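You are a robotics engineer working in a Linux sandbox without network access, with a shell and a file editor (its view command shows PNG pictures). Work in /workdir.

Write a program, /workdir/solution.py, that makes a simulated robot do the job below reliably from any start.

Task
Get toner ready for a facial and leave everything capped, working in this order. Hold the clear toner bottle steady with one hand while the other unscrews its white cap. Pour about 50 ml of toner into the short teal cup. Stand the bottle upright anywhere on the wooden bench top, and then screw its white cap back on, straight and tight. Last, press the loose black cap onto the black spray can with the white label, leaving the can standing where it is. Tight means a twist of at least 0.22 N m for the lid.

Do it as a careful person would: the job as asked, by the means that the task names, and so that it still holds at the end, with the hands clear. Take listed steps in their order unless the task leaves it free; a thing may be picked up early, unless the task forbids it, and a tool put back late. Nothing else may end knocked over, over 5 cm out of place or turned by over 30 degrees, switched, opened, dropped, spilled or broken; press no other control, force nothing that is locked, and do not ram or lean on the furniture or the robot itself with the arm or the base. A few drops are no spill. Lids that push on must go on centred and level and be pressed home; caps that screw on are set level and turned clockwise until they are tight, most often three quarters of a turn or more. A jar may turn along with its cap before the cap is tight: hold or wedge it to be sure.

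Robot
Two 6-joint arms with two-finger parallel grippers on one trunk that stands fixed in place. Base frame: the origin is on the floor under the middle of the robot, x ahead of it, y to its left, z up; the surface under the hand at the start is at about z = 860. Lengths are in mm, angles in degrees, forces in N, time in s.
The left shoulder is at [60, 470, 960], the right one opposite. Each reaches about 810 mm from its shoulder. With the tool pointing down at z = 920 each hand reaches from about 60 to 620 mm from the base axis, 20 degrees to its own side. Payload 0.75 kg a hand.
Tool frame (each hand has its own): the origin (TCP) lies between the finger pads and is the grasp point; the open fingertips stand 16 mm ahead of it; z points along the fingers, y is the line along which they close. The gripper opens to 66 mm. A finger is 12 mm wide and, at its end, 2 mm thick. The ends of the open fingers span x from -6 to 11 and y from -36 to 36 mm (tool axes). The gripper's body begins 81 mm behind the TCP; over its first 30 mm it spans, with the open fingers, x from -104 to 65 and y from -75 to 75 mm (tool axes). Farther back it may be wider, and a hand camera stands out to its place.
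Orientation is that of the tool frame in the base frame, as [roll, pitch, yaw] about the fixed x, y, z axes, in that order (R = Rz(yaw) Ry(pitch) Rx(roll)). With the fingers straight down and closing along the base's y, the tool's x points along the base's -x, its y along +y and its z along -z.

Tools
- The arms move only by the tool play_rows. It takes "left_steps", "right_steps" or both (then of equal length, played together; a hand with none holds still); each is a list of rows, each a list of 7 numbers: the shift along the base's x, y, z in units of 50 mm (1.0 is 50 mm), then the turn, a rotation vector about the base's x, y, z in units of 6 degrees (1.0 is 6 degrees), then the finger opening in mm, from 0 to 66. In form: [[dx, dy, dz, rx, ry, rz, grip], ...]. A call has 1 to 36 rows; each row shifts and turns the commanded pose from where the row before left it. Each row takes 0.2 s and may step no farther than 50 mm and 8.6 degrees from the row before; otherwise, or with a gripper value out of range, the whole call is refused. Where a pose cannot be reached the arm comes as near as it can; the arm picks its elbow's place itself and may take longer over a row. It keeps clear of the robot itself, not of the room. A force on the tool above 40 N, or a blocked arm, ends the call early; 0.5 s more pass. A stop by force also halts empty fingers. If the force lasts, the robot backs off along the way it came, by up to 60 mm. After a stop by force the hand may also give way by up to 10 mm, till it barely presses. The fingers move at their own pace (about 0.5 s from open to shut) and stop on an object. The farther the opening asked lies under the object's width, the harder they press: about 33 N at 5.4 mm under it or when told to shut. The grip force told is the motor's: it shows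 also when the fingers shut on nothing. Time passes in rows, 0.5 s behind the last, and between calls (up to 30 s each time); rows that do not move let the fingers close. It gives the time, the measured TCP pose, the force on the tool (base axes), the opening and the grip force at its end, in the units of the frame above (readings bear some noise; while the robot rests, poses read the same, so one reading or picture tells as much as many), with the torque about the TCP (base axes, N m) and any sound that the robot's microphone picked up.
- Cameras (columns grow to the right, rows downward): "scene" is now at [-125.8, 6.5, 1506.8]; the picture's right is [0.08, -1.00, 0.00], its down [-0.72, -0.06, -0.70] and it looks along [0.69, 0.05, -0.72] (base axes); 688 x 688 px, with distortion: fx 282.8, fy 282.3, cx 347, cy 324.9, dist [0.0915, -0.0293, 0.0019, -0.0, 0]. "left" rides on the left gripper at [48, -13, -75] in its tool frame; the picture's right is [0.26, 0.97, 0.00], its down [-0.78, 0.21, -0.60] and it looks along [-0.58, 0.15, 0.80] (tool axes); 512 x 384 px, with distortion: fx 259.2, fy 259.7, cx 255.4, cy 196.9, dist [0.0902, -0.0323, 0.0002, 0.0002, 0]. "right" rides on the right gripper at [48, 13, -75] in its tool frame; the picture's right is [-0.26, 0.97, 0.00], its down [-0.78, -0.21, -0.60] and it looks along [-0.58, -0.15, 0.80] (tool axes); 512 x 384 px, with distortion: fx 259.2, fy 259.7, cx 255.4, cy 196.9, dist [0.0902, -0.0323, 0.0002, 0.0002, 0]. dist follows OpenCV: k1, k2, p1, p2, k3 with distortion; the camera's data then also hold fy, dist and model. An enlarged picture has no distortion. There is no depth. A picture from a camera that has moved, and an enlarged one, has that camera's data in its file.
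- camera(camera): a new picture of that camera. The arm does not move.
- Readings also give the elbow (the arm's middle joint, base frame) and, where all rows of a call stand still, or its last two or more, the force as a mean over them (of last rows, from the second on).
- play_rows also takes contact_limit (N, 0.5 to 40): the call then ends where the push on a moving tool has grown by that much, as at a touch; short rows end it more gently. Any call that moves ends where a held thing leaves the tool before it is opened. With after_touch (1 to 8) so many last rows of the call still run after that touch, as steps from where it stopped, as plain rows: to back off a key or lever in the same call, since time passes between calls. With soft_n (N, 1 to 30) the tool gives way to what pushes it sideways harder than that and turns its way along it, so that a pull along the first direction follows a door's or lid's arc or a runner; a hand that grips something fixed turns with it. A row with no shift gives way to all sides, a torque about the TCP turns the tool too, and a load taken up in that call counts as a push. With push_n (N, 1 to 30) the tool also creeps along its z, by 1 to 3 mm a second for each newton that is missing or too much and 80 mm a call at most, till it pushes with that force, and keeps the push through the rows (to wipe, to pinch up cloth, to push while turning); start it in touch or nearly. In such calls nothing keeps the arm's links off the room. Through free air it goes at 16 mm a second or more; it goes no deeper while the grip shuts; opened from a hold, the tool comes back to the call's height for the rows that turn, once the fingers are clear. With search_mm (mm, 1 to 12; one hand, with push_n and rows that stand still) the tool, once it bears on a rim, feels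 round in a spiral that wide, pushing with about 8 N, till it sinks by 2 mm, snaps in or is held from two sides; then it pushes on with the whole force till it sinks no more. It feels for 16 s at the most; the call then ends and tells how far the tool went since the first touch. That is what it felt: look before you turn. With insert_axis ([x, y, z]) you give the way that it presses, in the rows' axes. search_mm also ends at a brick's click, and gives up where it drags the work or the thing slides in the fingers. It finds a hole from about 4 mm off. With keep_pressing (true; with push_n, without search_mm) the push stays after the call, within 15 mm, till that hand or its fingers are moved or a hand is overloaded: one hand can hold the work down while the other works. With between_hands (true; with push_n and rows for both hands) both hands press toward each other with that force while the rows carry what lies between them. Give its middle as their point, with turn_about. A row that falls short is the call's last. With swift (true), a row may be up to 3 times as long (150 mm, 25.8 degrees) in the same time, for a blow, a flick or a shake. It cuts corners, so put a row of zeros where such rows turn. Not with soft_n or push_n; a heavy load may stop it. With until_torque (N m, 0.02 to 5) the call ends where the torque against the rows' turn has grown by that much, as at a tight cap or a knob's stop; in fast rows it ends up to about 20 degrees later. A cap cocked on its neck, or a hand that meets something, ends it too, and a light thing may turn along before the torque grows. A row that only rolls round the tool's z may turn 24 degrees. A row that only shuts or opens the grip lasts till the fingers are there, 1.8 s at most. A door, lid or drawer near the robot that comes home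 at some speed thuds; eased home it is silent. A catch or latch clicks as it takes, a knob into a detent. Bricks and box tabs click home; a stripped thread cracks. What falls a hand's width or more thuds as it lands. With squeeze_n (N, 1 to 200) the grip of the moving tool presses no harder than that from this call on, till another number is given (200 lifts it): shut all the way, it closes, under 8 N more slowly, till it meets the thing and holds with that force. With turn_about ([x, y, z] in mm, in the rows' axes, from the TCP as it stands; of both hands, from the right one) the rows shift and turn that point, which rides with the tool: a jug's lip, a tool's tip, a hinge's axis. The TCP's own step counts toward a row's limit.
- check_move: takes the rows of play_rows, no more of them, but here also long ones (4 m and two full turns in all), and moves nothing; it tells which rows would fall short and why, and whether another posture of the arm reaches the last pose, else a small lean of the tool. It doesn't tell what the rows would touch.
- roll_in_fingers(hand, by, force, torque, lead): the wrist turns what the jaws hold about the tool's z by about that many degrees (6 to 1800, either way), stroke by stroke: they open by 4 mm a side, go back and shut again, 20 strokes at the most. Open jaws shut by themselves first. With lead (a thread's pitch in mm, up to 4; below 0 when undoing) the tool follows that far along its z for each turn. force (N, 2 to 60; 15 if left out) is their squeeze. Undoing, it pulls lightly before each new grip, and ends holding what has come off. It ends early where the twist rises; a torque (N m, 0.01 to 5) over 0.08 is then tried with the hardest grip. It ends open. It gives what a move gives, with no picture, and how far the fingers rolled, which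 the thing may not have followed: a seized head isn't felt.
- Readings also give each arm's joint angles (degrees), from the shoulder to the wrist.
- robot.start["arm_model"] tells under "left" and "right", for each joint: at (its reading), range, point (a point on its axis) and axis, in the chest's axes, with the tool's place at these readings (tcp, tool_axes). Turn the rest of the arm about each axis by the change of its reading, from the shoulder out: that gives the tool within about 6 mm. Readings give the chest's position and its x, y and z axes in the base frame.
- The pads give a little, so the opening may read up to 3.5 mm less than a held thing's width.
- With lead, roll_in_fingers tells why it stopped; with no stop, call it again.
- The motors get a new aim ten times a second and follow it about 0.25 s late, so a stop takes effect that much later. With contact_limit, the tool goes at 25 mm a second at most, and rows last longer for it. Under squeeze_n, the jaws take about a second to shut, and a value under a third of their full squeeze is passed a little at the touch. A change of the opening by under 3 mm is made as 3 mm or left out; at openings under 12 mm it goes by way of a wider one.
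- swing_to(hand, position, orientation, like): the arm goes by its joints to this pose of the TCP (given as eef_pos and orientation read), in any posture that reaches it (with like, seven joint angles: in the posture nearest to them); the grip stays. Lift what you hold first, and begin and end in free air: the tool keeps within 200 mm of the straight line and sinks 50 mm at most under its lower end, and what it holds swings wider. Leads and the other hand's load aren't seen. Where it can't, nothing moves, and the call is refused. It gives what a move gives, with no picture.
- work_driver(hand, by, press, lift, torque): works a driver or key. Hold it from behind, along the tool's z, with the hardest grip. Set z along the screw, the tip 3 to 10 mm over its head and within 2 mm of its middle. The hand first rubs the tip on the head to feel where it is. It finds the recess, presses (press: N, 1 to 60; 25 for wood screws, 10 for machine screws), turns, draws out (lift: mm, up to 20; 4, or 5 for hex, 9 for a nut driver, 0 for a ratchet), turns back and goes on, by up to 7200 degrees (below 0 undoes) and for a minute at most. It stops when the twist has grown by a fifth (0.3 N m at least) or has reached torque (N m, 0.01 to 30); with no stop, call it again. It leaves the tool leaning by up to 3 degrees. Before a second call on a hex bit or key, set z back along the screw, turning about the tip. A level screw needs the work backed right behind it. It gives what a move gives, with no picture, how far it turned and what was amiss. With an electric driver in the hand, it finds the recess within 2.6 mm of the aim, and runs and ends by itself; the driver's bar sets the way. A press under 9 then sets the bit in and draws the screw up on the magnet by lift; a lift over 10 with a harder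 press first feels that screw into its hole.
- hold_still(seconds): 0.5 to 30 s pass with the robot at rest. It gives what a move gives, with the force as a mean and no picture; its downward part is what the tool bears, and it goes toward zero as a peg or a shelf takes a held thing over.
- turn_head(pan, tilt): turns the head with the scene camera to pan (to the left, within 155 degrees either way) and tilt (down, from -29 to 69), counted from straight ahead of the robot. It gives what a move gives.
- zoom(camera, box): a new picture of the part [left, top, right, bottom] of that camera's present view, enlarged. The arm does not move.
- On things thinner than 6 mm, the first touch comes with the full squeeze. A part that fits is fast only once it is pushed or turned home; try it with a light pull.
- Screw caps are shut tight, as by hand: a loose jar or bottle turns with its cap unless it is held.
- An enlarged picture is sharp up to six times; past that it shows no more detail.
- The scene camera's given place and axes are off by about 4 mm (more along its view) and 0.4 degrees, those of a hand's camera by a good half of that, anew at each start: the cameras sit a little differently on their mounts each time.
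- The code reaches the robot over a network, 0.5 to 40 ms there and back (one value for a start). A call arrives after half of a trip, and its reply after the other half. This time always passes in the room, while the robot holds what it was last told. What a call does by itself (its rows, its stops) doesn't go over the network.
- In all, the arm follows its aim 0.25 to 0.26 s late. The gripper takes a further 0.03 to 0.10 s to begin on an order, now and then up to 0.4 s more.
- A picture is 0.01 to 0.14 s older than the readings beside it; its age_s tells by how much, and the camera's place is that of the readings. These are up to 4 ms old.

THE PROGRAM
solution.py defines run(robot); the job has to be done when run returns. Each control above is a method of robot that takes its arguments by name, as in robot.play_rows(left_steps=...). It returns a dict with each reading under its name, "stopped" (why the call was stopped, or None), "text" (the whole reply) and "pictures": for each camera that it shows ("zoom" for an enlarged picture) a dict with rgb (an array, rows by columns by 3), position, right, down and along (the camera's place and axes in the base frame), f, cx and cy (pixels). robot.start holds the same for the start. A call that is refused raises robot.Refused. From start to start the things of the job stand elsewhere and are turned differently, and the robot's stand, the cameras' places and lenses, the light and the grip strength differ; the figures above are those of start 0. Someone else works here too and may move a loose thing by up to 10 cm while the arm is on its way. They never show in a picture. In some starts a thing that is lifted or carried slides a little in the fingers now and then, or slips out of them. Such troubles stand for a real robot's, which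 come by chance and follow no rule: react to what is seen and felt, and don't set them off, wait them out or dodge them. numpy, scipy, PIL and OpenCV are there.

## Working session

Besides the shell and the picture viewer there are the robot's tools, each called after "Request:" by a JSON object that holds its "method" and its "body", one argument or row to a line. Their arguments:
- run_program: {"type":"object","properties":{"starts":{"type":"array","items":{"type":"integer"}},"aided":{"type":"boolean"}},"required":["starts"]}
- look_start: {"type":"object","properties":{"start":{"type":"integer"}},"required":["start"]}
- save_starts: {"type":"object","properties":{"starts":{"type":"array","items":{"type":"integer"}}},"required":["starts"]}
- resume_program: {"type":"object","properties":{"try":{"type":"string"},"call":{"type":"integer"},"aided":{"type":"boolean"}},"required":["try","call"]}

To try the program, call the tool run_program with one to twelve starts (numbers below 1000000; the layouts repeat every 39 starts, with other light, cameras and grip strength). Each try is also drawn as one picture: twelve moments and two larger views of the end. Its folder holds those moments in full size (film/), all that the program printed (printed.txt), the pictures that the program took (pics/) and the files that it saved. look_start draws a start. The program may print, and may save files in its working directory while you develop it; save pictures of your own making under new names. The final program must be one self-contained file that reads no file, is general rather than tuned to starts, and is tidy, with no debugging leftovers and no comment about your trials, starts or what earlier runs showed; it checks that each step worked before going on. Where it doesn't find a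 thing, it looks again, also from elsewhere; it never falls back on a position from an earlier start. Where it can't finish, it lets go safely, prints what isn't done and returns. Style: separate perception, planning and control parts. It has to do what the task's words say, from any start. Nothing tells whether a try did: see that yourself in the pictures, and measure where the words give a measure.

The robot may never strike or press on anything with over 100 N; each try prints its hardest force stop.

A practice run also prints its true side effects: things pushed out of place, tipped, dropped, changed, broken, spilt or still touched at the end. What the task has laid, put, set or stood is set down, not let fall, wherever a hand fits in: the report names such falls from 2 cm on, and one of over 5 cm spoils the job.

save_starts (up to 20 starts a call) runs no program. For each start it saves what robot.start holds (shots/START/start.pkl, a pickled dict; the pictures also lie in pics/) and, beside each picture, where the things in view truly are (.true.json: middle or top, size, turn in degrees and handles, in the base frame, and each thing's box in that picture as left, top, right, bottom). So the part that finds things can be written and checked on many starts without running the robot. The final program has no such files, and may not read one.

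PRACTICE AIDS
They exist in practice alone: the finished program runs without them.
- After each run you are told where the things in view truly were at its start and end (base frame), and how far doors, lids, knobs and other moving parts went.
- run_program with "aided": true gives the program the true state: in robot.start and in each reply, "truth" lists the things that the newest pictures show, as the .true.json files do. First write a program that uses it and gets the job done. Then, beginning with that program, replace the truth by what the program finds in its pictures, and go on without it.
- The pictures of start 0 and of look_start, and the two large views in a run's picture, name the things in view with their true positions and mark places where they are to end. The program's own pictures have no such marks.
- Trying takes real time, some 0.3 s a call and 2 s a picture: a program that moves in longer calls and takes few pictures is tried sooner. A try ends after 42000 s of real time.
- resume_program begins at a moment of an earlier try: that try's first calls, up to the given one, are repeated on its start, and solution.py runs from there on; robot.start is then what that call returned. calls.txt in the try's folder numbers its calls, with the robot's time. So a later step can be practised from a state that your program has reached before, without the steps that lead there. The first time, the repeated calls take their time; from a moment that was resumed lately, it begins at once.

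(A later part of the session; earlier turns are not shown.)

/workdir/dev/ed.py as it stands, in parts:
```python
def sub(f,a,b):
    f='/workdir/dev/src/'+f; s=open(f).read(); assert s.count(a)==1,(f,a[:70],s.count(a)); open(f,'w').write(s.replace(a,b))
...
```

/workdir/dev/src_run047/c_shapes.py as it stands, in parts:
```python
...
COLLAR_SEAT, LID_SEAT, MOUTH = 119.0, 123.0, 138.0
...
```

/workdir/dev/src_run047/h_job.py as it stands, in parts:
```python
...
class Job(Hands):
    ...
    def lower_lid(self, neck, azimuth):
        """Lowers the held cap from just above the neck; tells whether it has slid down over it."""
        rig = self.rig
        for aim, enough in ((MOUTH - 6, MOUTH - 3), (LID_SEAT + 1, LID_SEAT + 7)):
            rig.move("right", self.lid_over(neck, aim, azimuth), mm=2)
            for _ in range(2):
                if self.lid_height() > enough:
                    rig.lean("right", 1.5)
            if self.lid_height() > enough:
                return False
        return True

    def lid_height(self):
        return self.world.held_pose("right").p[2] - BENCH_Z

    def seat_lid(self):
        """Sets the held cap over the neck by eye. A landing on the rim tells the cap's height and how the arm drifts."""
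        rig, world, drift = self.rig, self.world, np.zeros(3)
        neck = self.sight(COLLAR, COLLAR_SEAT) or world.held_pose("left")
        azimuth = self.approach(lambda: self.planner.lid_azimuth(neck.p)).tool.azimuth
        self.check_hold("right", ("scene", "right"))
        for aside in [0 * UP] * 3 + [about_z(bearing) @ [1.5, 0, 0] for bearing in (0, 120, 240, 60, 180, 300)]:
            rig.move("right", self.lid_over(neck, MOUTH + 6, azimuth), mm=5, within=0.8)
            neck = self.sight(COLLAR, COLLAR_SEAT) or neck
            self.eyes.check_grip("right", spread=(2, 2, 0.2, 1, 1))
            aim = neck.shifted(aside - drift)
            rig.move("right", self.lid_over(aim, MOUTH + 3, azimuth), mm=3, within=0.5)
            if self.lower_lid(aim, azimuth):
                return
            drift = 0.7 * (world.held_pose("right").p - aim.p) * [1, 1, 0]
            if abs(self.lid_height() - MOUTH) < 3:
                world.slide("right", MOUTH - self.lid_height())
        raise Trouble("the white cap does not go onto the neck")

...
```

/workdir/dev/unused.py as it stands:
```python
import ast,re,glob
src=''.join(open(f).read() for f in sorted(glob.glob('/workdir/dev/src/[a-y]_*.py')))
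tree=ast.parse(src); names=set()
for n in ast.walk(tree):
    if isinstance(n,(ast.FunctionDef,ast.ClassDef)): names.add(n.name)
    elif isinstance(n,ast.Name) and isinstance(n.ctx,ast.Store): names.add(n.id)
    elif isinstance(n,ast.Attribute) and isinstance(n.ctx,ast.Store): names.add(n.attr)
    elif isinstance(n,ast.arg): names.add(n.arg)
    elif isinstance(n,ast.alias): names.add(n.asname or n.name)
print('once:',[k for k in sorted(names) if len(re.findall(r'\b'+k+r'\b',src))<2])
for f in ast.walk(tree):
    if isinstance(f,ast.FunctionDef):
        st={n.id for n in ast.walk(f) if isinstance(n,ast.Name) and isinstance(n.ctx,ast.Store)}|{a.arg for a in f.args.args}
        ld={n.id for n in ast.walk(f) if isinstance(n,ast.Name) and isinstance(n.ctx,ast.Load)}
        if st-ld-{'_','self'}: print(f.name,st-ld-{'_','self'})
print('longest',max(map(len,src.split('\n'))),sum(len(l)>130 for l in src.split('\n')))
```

```bash
cd /workdir/dev; grep -h "lower_lid" ../runs/047_start2064/dbg.txt | cut -c1-160 | head -40; sed -n 1,85p src/z_dbg.py | cut -c1-220
```

```text
import pickle, os, time, traceback
np.set_printoptions(suppress=True,linewidth=200,precision=1)
LOG=[]; STACK=[]; OUT=open('dbg.txt','w'); J=[None]
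def say(*a): print(' '*len(STACK),*a,file=OUT,flush=True)
TN={BOTTLE:'toner bottle',OPEN_BOTTLE:'toner bottle',LID:'lid',CUP:'mixing cup',CAN:'deodorant can',CAPPED_CAN:'deodorant can',CAP:'deodorant can cap',CAP_RIM:'deodorant can cap',COLLAR:'toner bottle'}
class Spy:
    def __init__(s,robot):
        s._r=robot; s.start=robot.start; s.Refused=robot.Refused; s.n=0; s.truth={}
    def __getattr__(s,name):
        f=getattr(s._r,name)
        def g(**kw):
            s.n+=1; r=f(**kw); rig=J[0].rig
            for t in r.get('truth') or []: s.truth[t['name']]=t
            if name in('camera','zoom'):
                pic=dict(list(r['pictures'].values())[0]); v=rig._view(kw['camera'],pic); W=J[0].world
                pic['rgb']=cv2.imencode('.jpg',pic['rgb'],[1,97,cv2.IMWRITE_JPEG_SAMPLING_FACTOR,cv2.IMWRITE_JPEG_SAMPLING_FACTOR_444])[1]
                LOG.append(dict(tag=f'{s.n}:'+'/'.join(STACK[-3:]),cam=kw['camera']+('_zoom' if name=='zoom' else ''),pic=pic,pose=tuple(v.pose),truth=r.get('truth'),t=rig.reading['t'],
                    tool={h:tuple(rig.pose(h)) for h in HANDS},q={h:rig.joints(h) for h in HANDS},w={h:rig.width(h) for h in HANDS},places={k.name:tuple(p) for k,p in W.places.items()},
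                    loads={h:l and (l.shape.name,tuple(l.grip)) for h,l in W.loads.items()}))
            extra=[l for l in r['text'].split('\n') if not l.startswith(('left_','right_','chest','head','t:','stops so far')) and 'joints allow' not in l and ('heard' in l or name not in('camera','zoom'))]
            if extra or r['stopped']: say('!',s.n,name,r['stopped'],str(extra)[:200])
            return r
        return g
def brief(x):
    if isinstance(x,Shape): return x.name
    if isinstance(x,Approach): return f'{x.hand} q{x.joints.round()} {x.tool.p-860*UP} az{x.tool.azimuth:.0f}'
    if isinstance(x,Pour): return f'pour az{x.azimuth:.0f} side{x.side} h{np.round(x.heights).astype(int).tolist()} q{x.joints.round()}'
    if isinstance(x,Pose): return str(x.p-860*UP)
    if isinstance(x,(float,np.floating)): return '%.2f'%x
    if isinstance(x,np.ndarray): return str(x)
    if isinstance(x,(list,tuple)) and len(x)<5: return '('+','.join(brief(y) for y in x)+')'
    if isinstance(x,(str,int,bool,type(None),np.bool_)): return str(x)
    return '.'
def tpose(shape):
    t=J[0].rig.robot.truth.get(TN.get(shape)); 
    return t and (np.array(t.get('centre') or t.get('top'))-860*UP)
def trace(cls,name,enter=True,post=None,quiet=False):
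    f=getattr(cls,name)
    def g(self,*a,**k):
        rig=J[0].rig; head=f"{name}({','.join(brief(x) for x in a)})"
        if enter: say(f"[{rig.robot.n} L{len(LOG)} t{rig.reading['t']:.0f}]",head)
        STACK.append(name); t=time.process_time()
        try: r=f(self,*a,**k)
        except Exception as e:
            STACK.pop(); say('EXC',name,repr(e)[:150]); raise
        STACK.pop(); t=time.process_time()-t; p=post(self,r,*a,**k) if post else ''
        if (not enter or post) and not (quiet and not r): say('' if enter else f'L{len(LOG)}',head if not enter else name,'->',brief(r),p,'cpu%.0f'%t if t>2 else '')
        return r
    g.__name__=name; setattr(cls,name,g)
def state(h):
    rig=J[0].rig; return f"{h} {rig.pose(h).p-860*UP} F{rig.force(h)} w{rig.width(h)} ff{rig.reading[h+'_finger_force']}"
def heldvs(h):
    W=J[0].world; l=W.loads[h]
    if not l: return ''
    P=W.held_pose(h); c={LID:9,CAP:24.5}.get(l.shape,69); t=tpose(l.shape)
    return f'grip{l.grip.p} tilt{angle_between(P.axis,UP):.1f} mid{P.apply([0,0,c])-860*UP} true{t}'
for n in 'survey uncap pour recap cap_can steady_bottle unscrew seat_lid tighten take set_down let_go find find_by_hand release lift run_toner fetch_cap fit_cap press_cap aim_pour start_lid'.split(): trace(Job,n)
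trace(Job,'close',False,lambda s,r,h,sh:state(h))
trace(Job,'lid_comes_off',False,lambda s,r:state('right')+' '+state('left'))
trace(Job,'lid_height',False,lambda s,r:state('right'))
trace(Rig,'lean',False,lambda s,r,h,n:state(h))
trace(Job,'tighten',False)
trace(Eyes,'look_at_part',False,lambda s,r,sh,*a,**k:f'true{tpose(sh)}')
trace(Job,'measure',False,lambda s,r,**k:f"t{s.rig.reading['t']} tilt{angle_between(s.world.held_pose('left').axis,UP):.1f}")
trace(Rig,'twist',False,lambda s,r,h:f'q6 {s.joints(h)[5]}')
trace(Eyes,'look',False,lambda s,r,sh,*a,**k:f'true{tpose(sh)}')
trace(Eyes,'search',False)
trace(Eyes,'cup_in_view',False)
_rl=read_level
def read_level(v,c,k):
    r=_rl(v,c,k); say('level %.1f contrast %.2f'%r); return r
trace(Eyes,'doubtful',False,quiet=True)
trace(Eyes,'check_grip',False,lambda s,r,h,*a,**k:heldvs(h))
trace(Eyes,'check_slide',False,lambda s,r,h,*a,**k:heldvs(h))
for n in 'take steadying work_spot put_aside lid_azimuth pour watch take_cap cap_over_can'.split(): trace(Planner,n,False)
def run(robot):
    job=J[0]=Job(Spy(robot))
    try: job.do()
    except Exception: traceback.print_exc(file=OUT); print('CRASH',traceback.format_exc()[-300:])
    finally:
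        rig=job.rig; C=rig.calibration; say('end',rig.robot.n,rig.reading['t'],[round(C.misfit(t,C.scene_error,rig.arms[t.hand].error).std(),1).item() for t in C.ties])
        for k in('toner bottle','lid','mixing cup','deodorant can','deodorant can cap'): say({a:b for a,b in rig.robot.truth.get(k,{}).items() if a not in('size','box')})
        pickle.dump(LOG,open('log.pkl','wb')); pickle.dump(dict(start=robot.start,err={h:rig.arms[h].error for h in HANDS},scene=C.scene_error,solid=job.world.clutter and np.packbits(job.world.clutter.solid),front=job.wo
```

```bash
cd /workdir/dev; for d in ../runs/04[3467]_start*; do echo -n "$(basename $d): "; grep -h "lid_height\|seat_lid\|tighten(" $d/dbg.txt | sed -E 's/.*lid_height\(\) -> ([0-9.]+).*/\1/; s/.*seat_lid.*/S/; s/.*tighten.*-> ([0-9.]+).*/T\1/; s/.*tighten.*//' | uniq | tr '\n' ' ' | cut -c1-420; echo; done | cut -c1-300
```

```text
043_start23: S 137.77 137.67 138.45 138.44 134.60 126.58  T114.00 

043_start24: S 133.77 126.14  T114.00 

043_start26: S 139.38 139.40 139.30 136.73 136.75 136.40 140.34 140.26 139.86 132.87 126.82  T171.00 

043_start31: S 136.25 136.24 136.12 134.86 127.41  T111.00 

043_start32: S 133.68 126.26  T114.00 

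043_start33: S 132.94 126.20  T114.00 

043_start34: S 135.15 132.34 125.93  T114.00 

043_start35: S 138.07 138.08 137.21 138.39 138.49 138.39 138.50 132.39 125.79  T114.00 

043_start36: S 134.51 126.48  T117.00 

043_start37: S 129.56 127.27  T114.00 

043_start38: S 133.23 126.42  T114.00 

043_start6: S 137.07 137.10 137.09 133.39 126.64  T114.00 

044_start1014: S 136.61 136.60 136.52 138.80 138.85 138.74 138.09 138.08 138.10 137.02 136.75 136.74 139.08 139.10 139.26 137.34 137.35 137.16 138.61 138.64 137.28 137.18 138.85 138.49 138.37 S 136.78 136.79 131.49 127.00  T114.00 

044_start1015: S 139.80 139.72 139.62 136.59 136.60 128.99 126.94  T114.00 

044_start1016: S 137.18 137.19 137.09 138.00 137.91 130.74 126.69  T117.00 

044_start1017: S 131.64 125.64  T114.00 

044_start1018: S 132.33 126.20  T117.00 

044_start1019: S 137.23 137.33 137.34 131.90 126.49  T114.00 

044_start1021: S 133.01 125.59  T111.00 

044_start1022: S 137.23 135.73 135.83 140.03 140.07 140.08 135.88 132.27 126.42  T114.00 

044_start1023: S 129.53 126.54  T114.00 

044_start1024: S 132.16 126.05  T117.00 

044_start1025: S 137.05 137.07 137.17 134.55 126.22  T111.00 

044_start1026: S 131.69 125.19  T111.00 

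046_start14: 
046_start21: 
046_start3: 
046_start5: 
047_start2055: S 138.18 138.08 137.73 137.68 138.52 138.41 138.46 136.00 134.50 125.92  T111.00 

047_start2056: S 132.17 126.28  T114.00 

047_start2057: S 132.03 126.45  T117.00 

047_start2058: S 130.53 125.69  T111.00 

047_start2059: S 137.34 137.02 137.61 133.40 125.91  T108.00 

047_start2060: S 137.48 137.38 137.39 137.88 137.83 137.85 131.21 126.47  T114.00 

047_start2061: S 131.95 125.85  T111.00 

047_start2062: S 136.90 136.92 136.90 138.52 138.53 127.87 126.22  T114.00 

047_start2063: S 134.56 125.95  T111.00 

047_start2064: S 140.92 140.94 130.15 130.22 130.36 130.37 141.87 141.89 141.65 141.68 141.69 131.03 130.18 130.13 141.26 141.06 140.86 138.98 139.02 137.52 137.42 138.15 138.09 138.11 S 130.98 126.62  T159.00 

047_start2065: S 137.68 135.62 134.81 126.07  T111.00 

047_start2066: S 136.49 136.48 129.34 126.72  T111.00 
```

```bash
cd /workdir/dev; python3 - <<'E'
from ed import *
sub('h_job.py',"(LID_SEAT + 1, LID_SEAT + 7)","(LID_SEAT + 1, LID_SEAT + 9)")
sub('h_job.py',"if abs(self.lid_height() - MOUTH) < 3:","if -3 < self.lid_height() - MOUTH < 4.5:")
E
diff -r src src_run047; cat src/a_geom.py | head -150
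```

```text
diff -r src/h_job.py src_run047/h_job.py
173c173
<         for aim, enough in ((MOUTH - 6, MOUTH - 3), (LID_SEAT + 1, LID_SEAT + 9)):
---
>         for aim, enough in ((MOUTH - 6, MOUTH - 3), (LID_SEAT + 1, LID_SEAT + 7)):
200c200
<             if -3 < self.lid_height() - MOUTH < 4.5:
---
>             if abs(self.lid_height() - MOUTH) < 3:
"""Toner for a facial: uncap the bottle, pour 50 ml, recap it, then cap the spray can.

Parts: geometry, perception, planning, control, and the job itself.
Lengths are in mm, angles in degrees, and all poses are in the robot's base frame.
"""
from collections import namedtuple
from contextlib import suppress

import cv2
import numpy as np
from scipy import ndimage
from scipy.optimize import least_squares
from scipy.spatial.transform import Rotation

BENCH_Z = 860.0
UP = np.array([0.0, 0.0, 1.0])
HANDS = ("left", "right")
OTHER = {"left": "right", "right": "left"}
OPEN, SHUT = 66.0, 0.0


class Trouble(Exception):
    """A step did not work out."""


class Stopped(Trouble):
    """The robot ended a motion early."""


# ======================================================================================
# Geometry
# ======================================================================================

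def unit(v):
    v = np.asarray(v, float)
    return v / np.linalg.norm(v, axis=-1, keepdims=True)


def turn(vector):
    """Rotation matrix of a rotation vector in degrees."""
    return cv2.Rodrigues(np.radians(np.asarray(vector, float)))[0]


def turn_vector(matrix):
    return Rotation.from_matrix(matrix).as_rotvec(degrees=True)


def turn_between(a, b):
    """The smallest rotation that takes direction a to direction b."""
    axis = np.cross(a, b)
    return turn(axis / (np.linalg.norm(axis) + 1e-12) * angle_between(a, b))


def angle_between(a, b):
    return np.degrees(np.arctan2(np.linalg.norm(np.cross(a, b)), np.dot(a, b)))


def about_y(angle):
    c, s = np.cos(np.radians(angle)), np.sin(np.radians(angle))
    return np.array([[c, 0, s], [0, 1, 0], [-s, 0, c]])


def about_z(angle):
    c, s = np.cos(np.radians(angle)), np.sin(np.radians(angle))
    return np.array([[c, -s, 0], [s, c, 0], [0, 0, 1]])


def heading(v):
    return np.degrees(np.arctan2(v[1], v[0]))


def on_bench(xy, height=0.0):
    return np.array([xy[0], xy[1], BENCH_Z + height])


def box_distance(excess):
    """Signed distance from a box, given how far a point exceeds it along each axis."""
    return np.linalg.norm(np.maximum(excess, 0), axis=-1) + np.minimum(excess.max(-1), 0)


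def tool_axes(azimuth, pitch, roll=0.0):
    """Tool frame that points along `azimuth` and `pitch` below level; its fingers close level at roll 0."""
    return about_z(azimuth) @ about_y(90 + pitch) @ about_z(roll)


class Pose(namedtuple("Pose", "p R")):
    """A frame: origin p, and its axes as the columns of R."""

    def __matmul__(self, other):
        return Pose(self.p + self.R @ other.p, self.R @ other.R)

    def inverse(self):
        return Pose(-self.R.T @ self.p, self.R.T)

    def apply(self, points):
        return self.p + np.asarray(points, float) @ self.R.T

    def shifted(self, shift):
        return Pose(self.p + shift, self.R)

    def turned(self, rotation, pivot):
        return Pose(pivot + rotation @ (self.p - pivot), rotation @ self.R)

    def step_to(self, other):
        """Shift and rotation vector that lead to another pose."""
        return np.r_[other.p - self.p, turn_vector(other.R @ self.R.T)]

    def gap_to(self, other):
        step = self.step_to(other)
        return np.linalg.norm(step[:3]), np.linalg.norm(step[3:])

    def line_to(self, other, mm=20.0, degrees=5.0):
        """Evenly spaced poses on the straight way to another pose, that one included."""
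        step, gap = self.step_to(other), self.gap_to(other)
        n = int(max(1, np.ceil(gap[0] / mm), np.ceil(gap[1] / degrees)))
        return [Pose(self.p + step[:3] * k / n, turn(step[3:] * k / n) @ self.R) for k in range(1, n + 1)]

    @property
    def axis(self):
        return self.R[:, 2]

    @property
    def azimuth(self):
        """Where a tool with level jaws points, seen from above."""
        return heading(self.R[:, 1]) - 90


def small_motion(x):
    return Pose(np.asarray(x[:3], float), turn(x[3:6]))


def standing(xy, height=0.0, azimuth=0.0):
    return Pose(on_bench(xy, height), about_z(azimuth))


def joint_line(a, b, step):
    """Evenly spaced joint readings from a to b, b included."""
    return list(np.linspace(a, b, int(np.abs(b - a).max() / step) + 2)[1:])


class Arm:
    """Kinematics of one arm. `error` holds what calibration finds: joint zeros, base, camera mount."""

    JOINTS = [0, 1, 3, 4, 5, 6]
    COMPLIANCE = np.array([0.2, 0.24, 0.12, 0.42, 0.42, 0.42])  # degrees per N m
    ERROR_SPREAD = np.r_[1.5, 1.0, 1.0, 3.0, 3.0, 3.0, [1.5] * 3, [0.4] * 3, [2.3] * 3, [0.25] * 3]

    def __init__(self, start, hand):
        model = start["arm_model"][hand]
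        points = np.array(model["point"])[self.JOINTS]
```

```bash
cd /workdir/dev; cat src/d_world.py; sed -n 75,201p src/c_shapes.py
```

```text
# ======================================================================================
# Perception: what is where
# ======================================================================================

# A held thing: its shape, and its pose in the tool's frame.
Load = namedtuple("Load", "shape grip")


def box_skin(box):
    lines = [np.linspace(low, high, 2 + int((high - low) / 19)) for low, high in box]
    points = np.stack(np.meshgrid(*lines), -1).reshape(-1, 3)
    return points[np.isclose(points[..., None], box).any((1, 2))]


class Body:
    """The room that an arm takes up at given joints."""

    # Finger rail, motor, bracket and camera, in the tool's frame.
    BOXES = np.array([(-28, 28, -76, 76, -98, -72), (-38, 32, -27, 27, -140, -75), (-112, -35, -25, 25, -140, -95),
                      (30, 65, -25, 25, -92, -70)], float).reshape(-1, 3, 2)
    SKIN = np.concatenate([box_skin(box) for box in BOXES])

    def __init__(self, arm, q, width, load=None):
        self.tool, self.width, self.load = arm.true_pose(q), width, load
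        _, elbow, wrist = arm.chain(q + arm.error[:6])
        self.links = [(arm.shoulder, elbow, 45.0), (elbow, wrist, 40.0), (wrist, self.tool.apply([0, 0, -150]), 38.0)]

    @staticmethod
    def finger_size(back):
        """Half the breadth, and the thickness, of a finger this far behind its tip."""
        return 8.5 + 0.3 * back, 3.0 + 0.34 * back

    def balls(self):
        """Middles and radii of balls that cover hand and arm, without the fingers."""
        middles = [self.tool.apply(self.SKIN)] + [np.linspace(a, b, 9) for a, b, _ in self.links]
        return np.concatenate(middles), np.r_[np.zeros(len(self.SKIN)), np.repeat([r for _, _, r in self.links], 9)]

    @classmethod
    def tips(cls, width, load):
        """Points on the fingers and on what they hold, in the tool's frame."""
        back, across, outer, side = (a.ravel() for a in np.meshgrid([0, 15, 32, 50, 70], [-1, 0, 1], [0, 1], [-1, 1]))
        breadth, thickness = cls.finger_size(back)
        fingers = np.c_[2 + across * breadth, side * (width / 2 + outer * thickness), 16 - back]
        return np.r_[fingers, load.grip.apply(load.shape.skin)] if load else fingers

    def distance(self, points, ignored=()):
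        local = self.tool.inverse().apply(points)
        back, aside = 16 - local[..., 2], np.abs(local[..., 1]) - self.width / 2
        breadth, thickness = self.finger_size(np.clip(back, 0, 88))
        parts = [box_distance(np.stack([np.abs(local[..., 0] - 2) - breadth, np.maximum(-aside, aside - thickness),
                                        np.maximum(-back, back - 88)], -1))]
        parts += [box_distance(np.maximum(box[:, 0] - local, local - box[:, 1])) for box in self.BOXES]
        for a, b, radius in self.links:
            along = np.clip((points - a) @ (b - a) / ((b - a) @ (b - a)), 0, 1)
            parts.append(np.linalg.norm(points - a - along[..., None] * (b - a), axis=-1) - radius)
        if self.load and self.load.shape not in ignored:
            parts.append(self.load.shape.distance(self.load.grip.inverse().apply(local)))
        return np.min(parts, 0)


class World:
    """What is known of the things on the bench and in the hands."""

    def __init__(self, rig):
        self.rig = rig
        self.places = {}
        self.loads = dict.fromkeys(HANDS)
        self.clutter = None

    def body(self, hand):
        return Body(self.rig.arms[hand], self.rig.joints(hand), self.rig.width(hand), self.loads[hand])

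    def held_pose(self, hand):
        return self.rig.pose(hand) @ self.loads[hand].grip

    def slide(self, hand, distance):
        """Notes that the held thing sits so much higher in the fingers than was thought."""
        shape, grip = self.loads[hand]
        self.loads[hand] = Load(shape, grip.shifted(distance * grip.axis))

    def distance(self, points, ignored=()):
        """How far points are from the known things on the bench."""
        return np.min([np.full(points.shape[:-1], 1e3)] + [shape.distance(place.inverse().apply(points))
                                                          for shape, place in self.places.items() if shape not in ignored], 0)

    def hider(self, ignored=(), bodies=None):
        """A test for points that lie inside the arms or the known things."""
        bodies = [self.body(hand) for hand in HANDS] if bodies is None else bodies
        return lambda points: np.min([self.distance(points, ignored)] + [body.distance(points, ignored) for body in bodies], 0) < 1


def visible_share(shape, pose, view, hidden):
    points = pose.apply(shape.outline(pose.inverse().apply(view.pose.p))[0])[::3]
    return np.mean(view.inside(view.project(points), 6) & ~hidden(sight_lines(points, view.pose.p)).any(1))


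class Eyes:
    """Takes pictures, without moving the arms, and keeps the world up to date."""

    TILES = [(x, y) for x in (340, 560) for y in (-260, 0, 260, 480)]
    SLIDE = (2.5, 0.7, 6, 1, 5)  # a held thing hardly shifts or tips toward a finger
    HAND_CAMERA_ERROR = 0.03  # radians; a smaller shift in a hand's picture is no sign that a thing has moved

    def __init__(self, rig, world):
        self.rig, self.world = rig, world

    def tiles(self):
        return [self.rig.zoom("scene", on_bench(tile), 150) for tile in self.TILES]

    def close_up(self, camera, shape, pose):
        return self.rig.zoom(camera, pose.apply([0, 0, shape.height / 2]), np.hypot(shape.height / 2, shape.radius) + 14)

    def shows(self, shape):
        """Whether a thing's last place is in plain view of the scene camera."""
        return visible_share(shape, self.world.places[shape], self.rig.lens("scene"), self.world.hider((shape,))) > 0.45

    def look(self, shape, guess):
        """The pose of a thing that stands near a guess, by the first camera that shows it from above; None if none does."""
        hidden = self.world.hider((shape,))
        for camera in ("scene", *HANDS):
            lens = self.rig.lens(camera)
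            sight = guess.apply([0, 0, shape.height]) - lens.pose.p
            if unit(sight)[2] < -0.35 and visible_share(shape, guess, lens, hidden) > 0.3:
                view = self.close_up(camera, shape, guess)
                fit = best_fit(shape, guess, in_depth(view, guess), [EdgeFinder(view, hidden)], reaches=(8, 4, 2, 1))
                if fit.support > 0.68 and fit.share > 0.25:
                    aim_error = 0.0 if camera == "scene" else self.HAND_CAMERA_ERROR * np.linalg.norm(sight)
                    return fit.pose if fit.pose.gap_to(guess)[0] >= aim_error else guess
        return None

    def look_at_part(self, shape, guess, wholes, spread=(6, 6, 0.5, 0.7, 0.7), reaches=(8, 4, 2, 1)):
        """The pose of a part that sits on one of the `wholes`, or None if the scene camera doesn't show it there."""
        view, hidden = self.close_up("scene", shape, guess), self.world.hider((shape, *wholes))
        fit = fit_shape(shape, guess, [EdgeFinder(view, hidden)], spread, reaches)
        return fit.pose if fit.support > 0.6 and fit.share > 0.25 else None

    def search(self, shape, views, centres, radius=145):
        """The likeliest pose of a shape in these views, or None."""
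        hidden = self.world.hider((shape,))
        fits = [search_shape(shape, view, centre, radius, hidden) for view, centre in zip(views, centres)]
        fits = [fit for fit in fits if fit and self.world.distance(fit.pose.apply([0, 0, shape.height / 2]), (shape,)) > 8]
        return max(fits, key=lambda fit: fit.support * min(fit.share, 0.7)).pose if fits else None

    def search_around(self, shape, point):
        return self.search(shape, [self.rig.zoom("scene", on_bench(point, shape.height / 2), 190)], [point])

    def doubtful(self, skipped):
        """The things on the bench that are in plain view of the scene camera, but not where they were."""
        places = {shape: place for shape, place in self.world.places.items() if shape not in skipped and self.shows(shape)}
        if not places:
            return []
        middles = np.array([place.apply([0, 0, shape.height / 2]) for shape, place in places.items()])
        centre = (middles.min(0) + middles.max(0)) / 2
        view = self.rig.zoom("scene", centre, np.linalg.norm(middles - centre, axis=1).max() + 90)
        fits = {shape: fit_shape(shape, place, [EdgeFinder(view, self.world.hider((shape,)))], FIXED, reaches=(4, 2, 1.5))
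                for shape, place in places.items()}
        return [shape for shape, fit in fits.items() if fit.support < 0.6 or fit.pose.gap_to(places[shape])[0] > 5]

    def fit_grip(self, hand, cameras, spread, slides):
        """How the held thing sits in the fingers, by those of the cameras that show it."""
        shape, grip = self.world.loads[hand]
        tool, hidden = self.rig.pose(hand), self.world.hider((shape,))
        finders = [EdgeFinder(self.close_up(camera, shape, tool @ grip), hidden) for camera in cameras
                   if visible_share(shape, tool @ grip, self.rig.lens(camera), hidden) > 0.2]
        return best_fit(shape, grip, [slide * grip.axis for slide in slides if abs(slide) < 0.4 * shape.height], finders,
                        spread=spread, reaches=(10, 5, 2.5, 1.5, 1), carriers=[tool] * len(finders))

    def check_grip(self, hand, cameras=("scene",), spread=SLIDE):
        fit = self.fit_grip(hand, cameras, spread, (-11, -22, -33, -44, -55))
        if fit.support > 0.5:
            self.world.loads[hand] = self.world.loads[hand]._replace(grip=fit.pose)

    def check_slide(self, hand):
        """Measures only how far the held thing has slid along its axis, by the hand's own camera."""
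        grip, fit = self.world.loads[hand].grip, self.fit_grip(hand, (hand,), (1, 1, 6, 1, 1), (-8, -16))
        if fit.support > 0.68:
            self.world.slide(hand, (fit.pose.p - grip.p) @ grip.axis)

    def cup_in_view(self, camera, cup):
        """The cup's pose as this camera sees it, or None if it isn't near this place."""
        view = self.close_up(camera, CUP, cup)
        fit = fit_shape(CUP, cup, [EdgeFinder(view, self.world.hider((CUP,)))], (10, 10, 3, 1, 1), reaches=(16, 8, 4, 2, 1))
        return fit.pose if fit.support > 0.5 and fit.pose.gap_to(cup)[0] < 25 else None

    def volume(self, camera, cup, covered):
        """Millilitres in the cup (0 if no liquid shows); None if it has left the place where this camera saw it."""
        view = self.close_up(camera, CUP, cup)
        fit = fit_shape(CUP, cup, [EdgeFinder(view, self.world.hider((CUP,)))], (8, 8, 3, 0.3, 0.3))
        if fit.support < 0.5 or fit.pose.gap_to(cup)[0] > 12:
            return None
        level, contrast = read_level(view, fit.pose, covered)
        return cup_volume(level) if contrast > 0.38 else 0.0


    length = np.linalg.norm(way, axis=-1, keepdims=True)
    return points[:, None] + (way / length * np.minimum(length - 25, 450))[:, None] * np.linspace(0.075, 1, 56)[:, None] ** 2


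BOTTLE_BODY = [(0, 22.0), (3, 25.0), (88, 25.0), (95, 23.6), (104, 19.5), (113, 14.5), (118, 12.7)]
BOTTLE_BANDS = [Band(4, 14, CLEAR), Band(35, 65, WHITE), Band(88, 110, CLEAR)]
BOTTLE_EDGES = [Side(6, 78, COOL), Ring(22.7, 0.5, -1, COOL)]
COLLAR_SEAT, LID_SEAT, MOUTH = 119.0, 123.0, 138.0
COLLAR_EDGES = [Ring(14.9, COLLAR_SEAT + 2, 1, PALE), Ring(14.9, COLLAR_SEAT, -1, PALE)]

BOTTLE = Shape("toner bottle", BOTTLE_BODY + [(LID_SEAT - 0.1, 12.7), (LID_SEAT, 14.9), (141, 14.9)],
               BOTTLE_BANDS + [Band(126, 140, WHITE)], BOTTLE_EDGES + [Side(125, 139, PALE), Ring(14.9, 141, 1, PALE)])
OPEN_BOTTLE = Shape("open bottle", BOTTLE_BODY + [(121, 11.0), (MOUTH, 11.0)], BOTTLE_BANDS, BOTTLE_EDGES + COLLAR_EDGES)
COLLAR = Shape("bottle's collar", [(0, 14.9), (2, 14.9)], [], [Ring(14.9, 2, 1, PALE), Ring(14.9, 0, -1, PALE)])
LID = Shape("white cap", [(0, 14.9), (18, 14.9)], [Band(3, 17, WHITE)],
            [Side(2, 16, PALE), Ring(14.9, 18, 1, PALE), Ring(14.9, 0, -1, PALE)])
CAN = Shape("spray can", [(0, 19.5), (2, 21.9), (83, 21.9), (90, 19.8), (98, 15.5), (104, 11.2), (108, 10.5),
                          (108.1, 5.6), (122, 5.6)],
            [Band(25, 70, WHITE), Band(86, 102, GLOSSY_BLACK), Band(112, 121, WHITE)],
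            [Side(82, 102, DARK), Side(20, 78, COOL), Side(3, 12, DARK), Side(110, 120.5, PALE),
             Ring(5.6, 122, 1, PALE), Ring(20.0, 0.3, -1, DARK)])
CAP = Shape("black cap", [(0, 21.6), (48.8, 21.6)], [Band(4, 22, MATT_BLACK), Band(28, 48, MATT_BLACK)],
            [Side(2, 47, DARK), Ring(21.6, 48.8, 1, DARK), Ring(21.6, 0.2, -1, DARK)])
CAP_RIM = Shape("black cap's rim", [(0, 21.6), (20, 21.6)], [], [Side(2, 18, DARK), Ring(21.6, 1.6, -1, DARK)])
CAPPED_CAN = Shape("capped can", [(0, 19.5), (2, 21.9), (83, 21.9), (90, 21.6), (139.5, 21.6)],
                   [Band(25, 70, WHITE), Band(94, 138, MATT_BLACK)],
                   [Side(92, 137, DARK), Side(20, 78, COOL), Side(3, 12, DARK), Ring(21.6, 139.5, 1, DARK), Ring(20.0, 0.3, -1, DARK)])
CUP = Shape("teal cup", [(0, 29.4), (69.3, 35.8)], [Band(6, 30, GREEN_BLUE), Band(40, 66, GREEN_BLUE)],
            [Side(3, 67, TEAL), Ring(35.8, 69.3, 1, TEAL), Ring(29.4, 0, -1, TEAL)])

CUP_FLOOR = 4.5

# support: the part of the visible outline that has an edge; share: the part of the outline that is visible
Fit = namedtuple("Fit", "pose support share")


class EdgeFinder:
    """Looks for a shape's edges in one view. `hidden` tells which points in space are inside other things."""

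    def __init__(self, view, hidden=None):
        self.view, self.hidden = view, hidden
        self.log = np.log(blur(view.rgb.astype(np.float32), 1.0) + 12)

    def search(self, shape, pose, reach):
        """Edge points (shape's frame), picture normals, pixels found, weights, and pixels per mm."""
        view = self.view
        points, tangents, outward, looks = shape.outline(pose.inverse().apply(view.pose.p))
        world = pose.apply(points)
        pixels = view.project(world)
        scale = view.focal[0] / np.linalg.norm(world - view.pose.p, axis=1)
        keep = view.inside(pixels, 6)
        if self.hidden is not None:
            keep &= ~self.hidden(sight_lines(world, view.pose.p)).any(1)
        if not keep.any():
            return None
        points, tangents, outward, looks, world, pixels, scale = (
            a[keep] for a in (points, tangents, outward, looks, world, pixels, scale))
        along = unit(view.project(world + 0.1 * tangents @ pose.R.T) - pixels)
        normals = along[:, ::-1] * [1, -1]
        normals *= np.sign(((view.project(world + 0.1 * outward @ pose.R.T) - pixels) * normals).sum(1))[:, None]
        count = int(np.ceil(max(reach * np.median(scale), 2.5) * 2))
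        offsets = np.arange(-count - 3, count + 4) / 2
        strip = 0
        for aside in (-1.5, 0, 1.5):
            grid = (pixels[:, None] + aside * along[:, None] + offsets[:, None] * normals[:, None]).astype(np.float32)
            strip = strip + cv2.remap(self.log, grid[..., 0], grid[..., 1], cv2.INTER_LINEAR, borderMode=cv2.BORDER_REPLICATE)
        signal = np.einsum("nkc,nc->nk", strip / 3, looks)
        contrast = signal[:, :-6] - signal[:, 6:]
        offsets = offsets[3:-3]
        best = np.argmax(contrast * (1 - 0.4 * (offsets / offsets[-1]) ** 2), axis=1)
        peak = contrast[np.arange(len(best)), best]
        near = (np.abs(offsets - offsets[best, None]) <= 2) * np.maximum(contrast - 0.6 * peak[:, None], 0) + 1e-9
        found = pixels + normals * ((near * offsets).sum(1) / near.sum(1))[:, None]
        return points, normals, found, np.clip((peak - 0.05) / 0.12, 0, 1), scale


STANDING = (30, 30, 1e-3, 1e-3, 1e-3)
FIXED = (0.8, 0.8, 1e-3, 1e-3, 1e-3)
LOOSE = (15, 15, 15, 8, 8)


def fit_shape(shape, guess, finders, spread=STANDING, reaches=(6, 3, 1.5, 1), carriers=None):
    """The pose near `guess` at which the shape's edges fit the pictures.

    `spread` is how far shift and tilt may be from the guess. With `carriers` (a tool pose for each
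    picture) the shape rides in the hand, and the poses are in the tool's frame.
    """
    spread, pivot = np.array(spread, float), np.array([0, 0, shape.height / 2])
    carriers = carriers or [Pose(np.zeros(3), np.eye(3))] * len(finders)

    def placed(x):
        return guess @ Pose(np.zeros(3), np.eye(3)).turned(turn([x[3], x[4], 0]), pivot).shifted(x[:3])

    def misfit(x):
        return np.concatenate([((finder.view.project((carrier @ placed(x)).apply(points)) - found) * normals).sum(1) / scale
                               for finder, carrier, (points, normals, found, _, scale) in edges])

    x = np.zeros(5)
    for reach in reaches:
        edges = [(finder, carrier, finder.search(shape, carrier @ placed(x), reach)) for finder, carrier in zip(finders, carriers)]
        edges = [edge for edge in edges if edge[2] is not None]
        if not edges:
            return Fit(guess, 0.0, 0.0)
        strength = np.concatenate([edge[2][3] for edge in edges])
        noise = np.concatenate([0.6 + 1.5 / edge[2][4] for edge in edges])
        for width in (reach, reach / 2, reach / 3):
            weight = np.sqrt(strength / (1 + (misfit(x) / (width * noise)) ** 2) ** 2) / noise
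            x = least_squares(lambda x: np.r_[misfit(x) * weight, x / spread], x, x_scale=spread, max_nfev=3).x
    whole = sum(len(shape.outline((carrier @ placed(x)).inverse().apply(finder.view.pose.p))[0]) for finder, carrier, _ in edges)
    return Fit(placed(x), np.mean(strength * (np.abs(misfit(x)) < noise)), len(strength) / whole)


def best_fit(shape, guess, shifts, finders, **options):
    """Like fit_shape, but a poor fit is also tried from the guess moved by each of these shifts."""
    best = fit_shape(shape, guess, finders, **options)
    for shift in shifts:
        if best.support < 0.9:
            fit = fit_shape(shape, guess.shifted(shift), finders, **options)
            best = fit if fit.support > best.support + 0.04 else best
    return best


def in_depth(view, pose):
    """Shifts over the bench toward a camera and away from it, which a picture hardly tells apart."""
    return np.outer([-11, 11], unit((pose.p - view.pose.p) * [1, 1, 0]))
```

```bash
cd /workdir/dev; cat src/[a-y]_*.py > ../solution.py; cp -r src src_run048; cp ../solution.py final_048.py; python3 -c "
import ast;s=open('/workdir/solution.py').read();ast.parse(s);print(len(s.splitlines()))"; grep -n "open(\|pickle\|truth\|dbg" ../solution.py; python3 unused.py | head; cat cups.py
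```

```text
2170
once: ['__matmul__']
longest 138 8
"""last cup picture of each start of a run: python3 cups.py RUN"""
from dv import *
import sys
ims=[];lab=[]
for d in sorted(glob.glob(f'/workdir/runs/{int(sys.argv[1]):03d}_*')):
    L=pickle.load(open(d+'/log.pkl','rb')); e=[e for e in L if e['tag'].endswith('measure')][-1]
    v=View(dict(e['pic'],rgb=cv2.imdecode(e['pic']['rgb'],1)),Pose(*e['pose']))
    cup=fit_shape(CUP,Pose(*e['places']['teal cup']),[EdgeFinder(v)],(10,10,3,1,1),reaches=(16,8,4,2,1)).pose
    l,con=read_level(v,cup,25); pts,shown=far_wall(cup,v.pose.p,np.array([l]))
    c=v.project(cup.apply([0,0,60])); s=v.focal[0]/np.linalg.norm(cup.p-v.pose.p); z=150/(50*s); A=np.array([[z,0,150-z*c[0]],[0,z,150-z*c[1]]])
    im=cv2.warpAffine(v.rgb,A,(300,300),flags=cv2.INTER_CUBIC)
    for p in v.project(pts[0][shown[0]])[::4]: cv2.circle(im,tuple(np.round(A@[*p,1]).astype(int).tolist()),1,(255,255,0),-1)
    ims.append(im); lab.append(f'{d.split("start")[1]} {cup_volume(l):.0f}ml c{con:.2f}')
montage(ims,lab,4)
```

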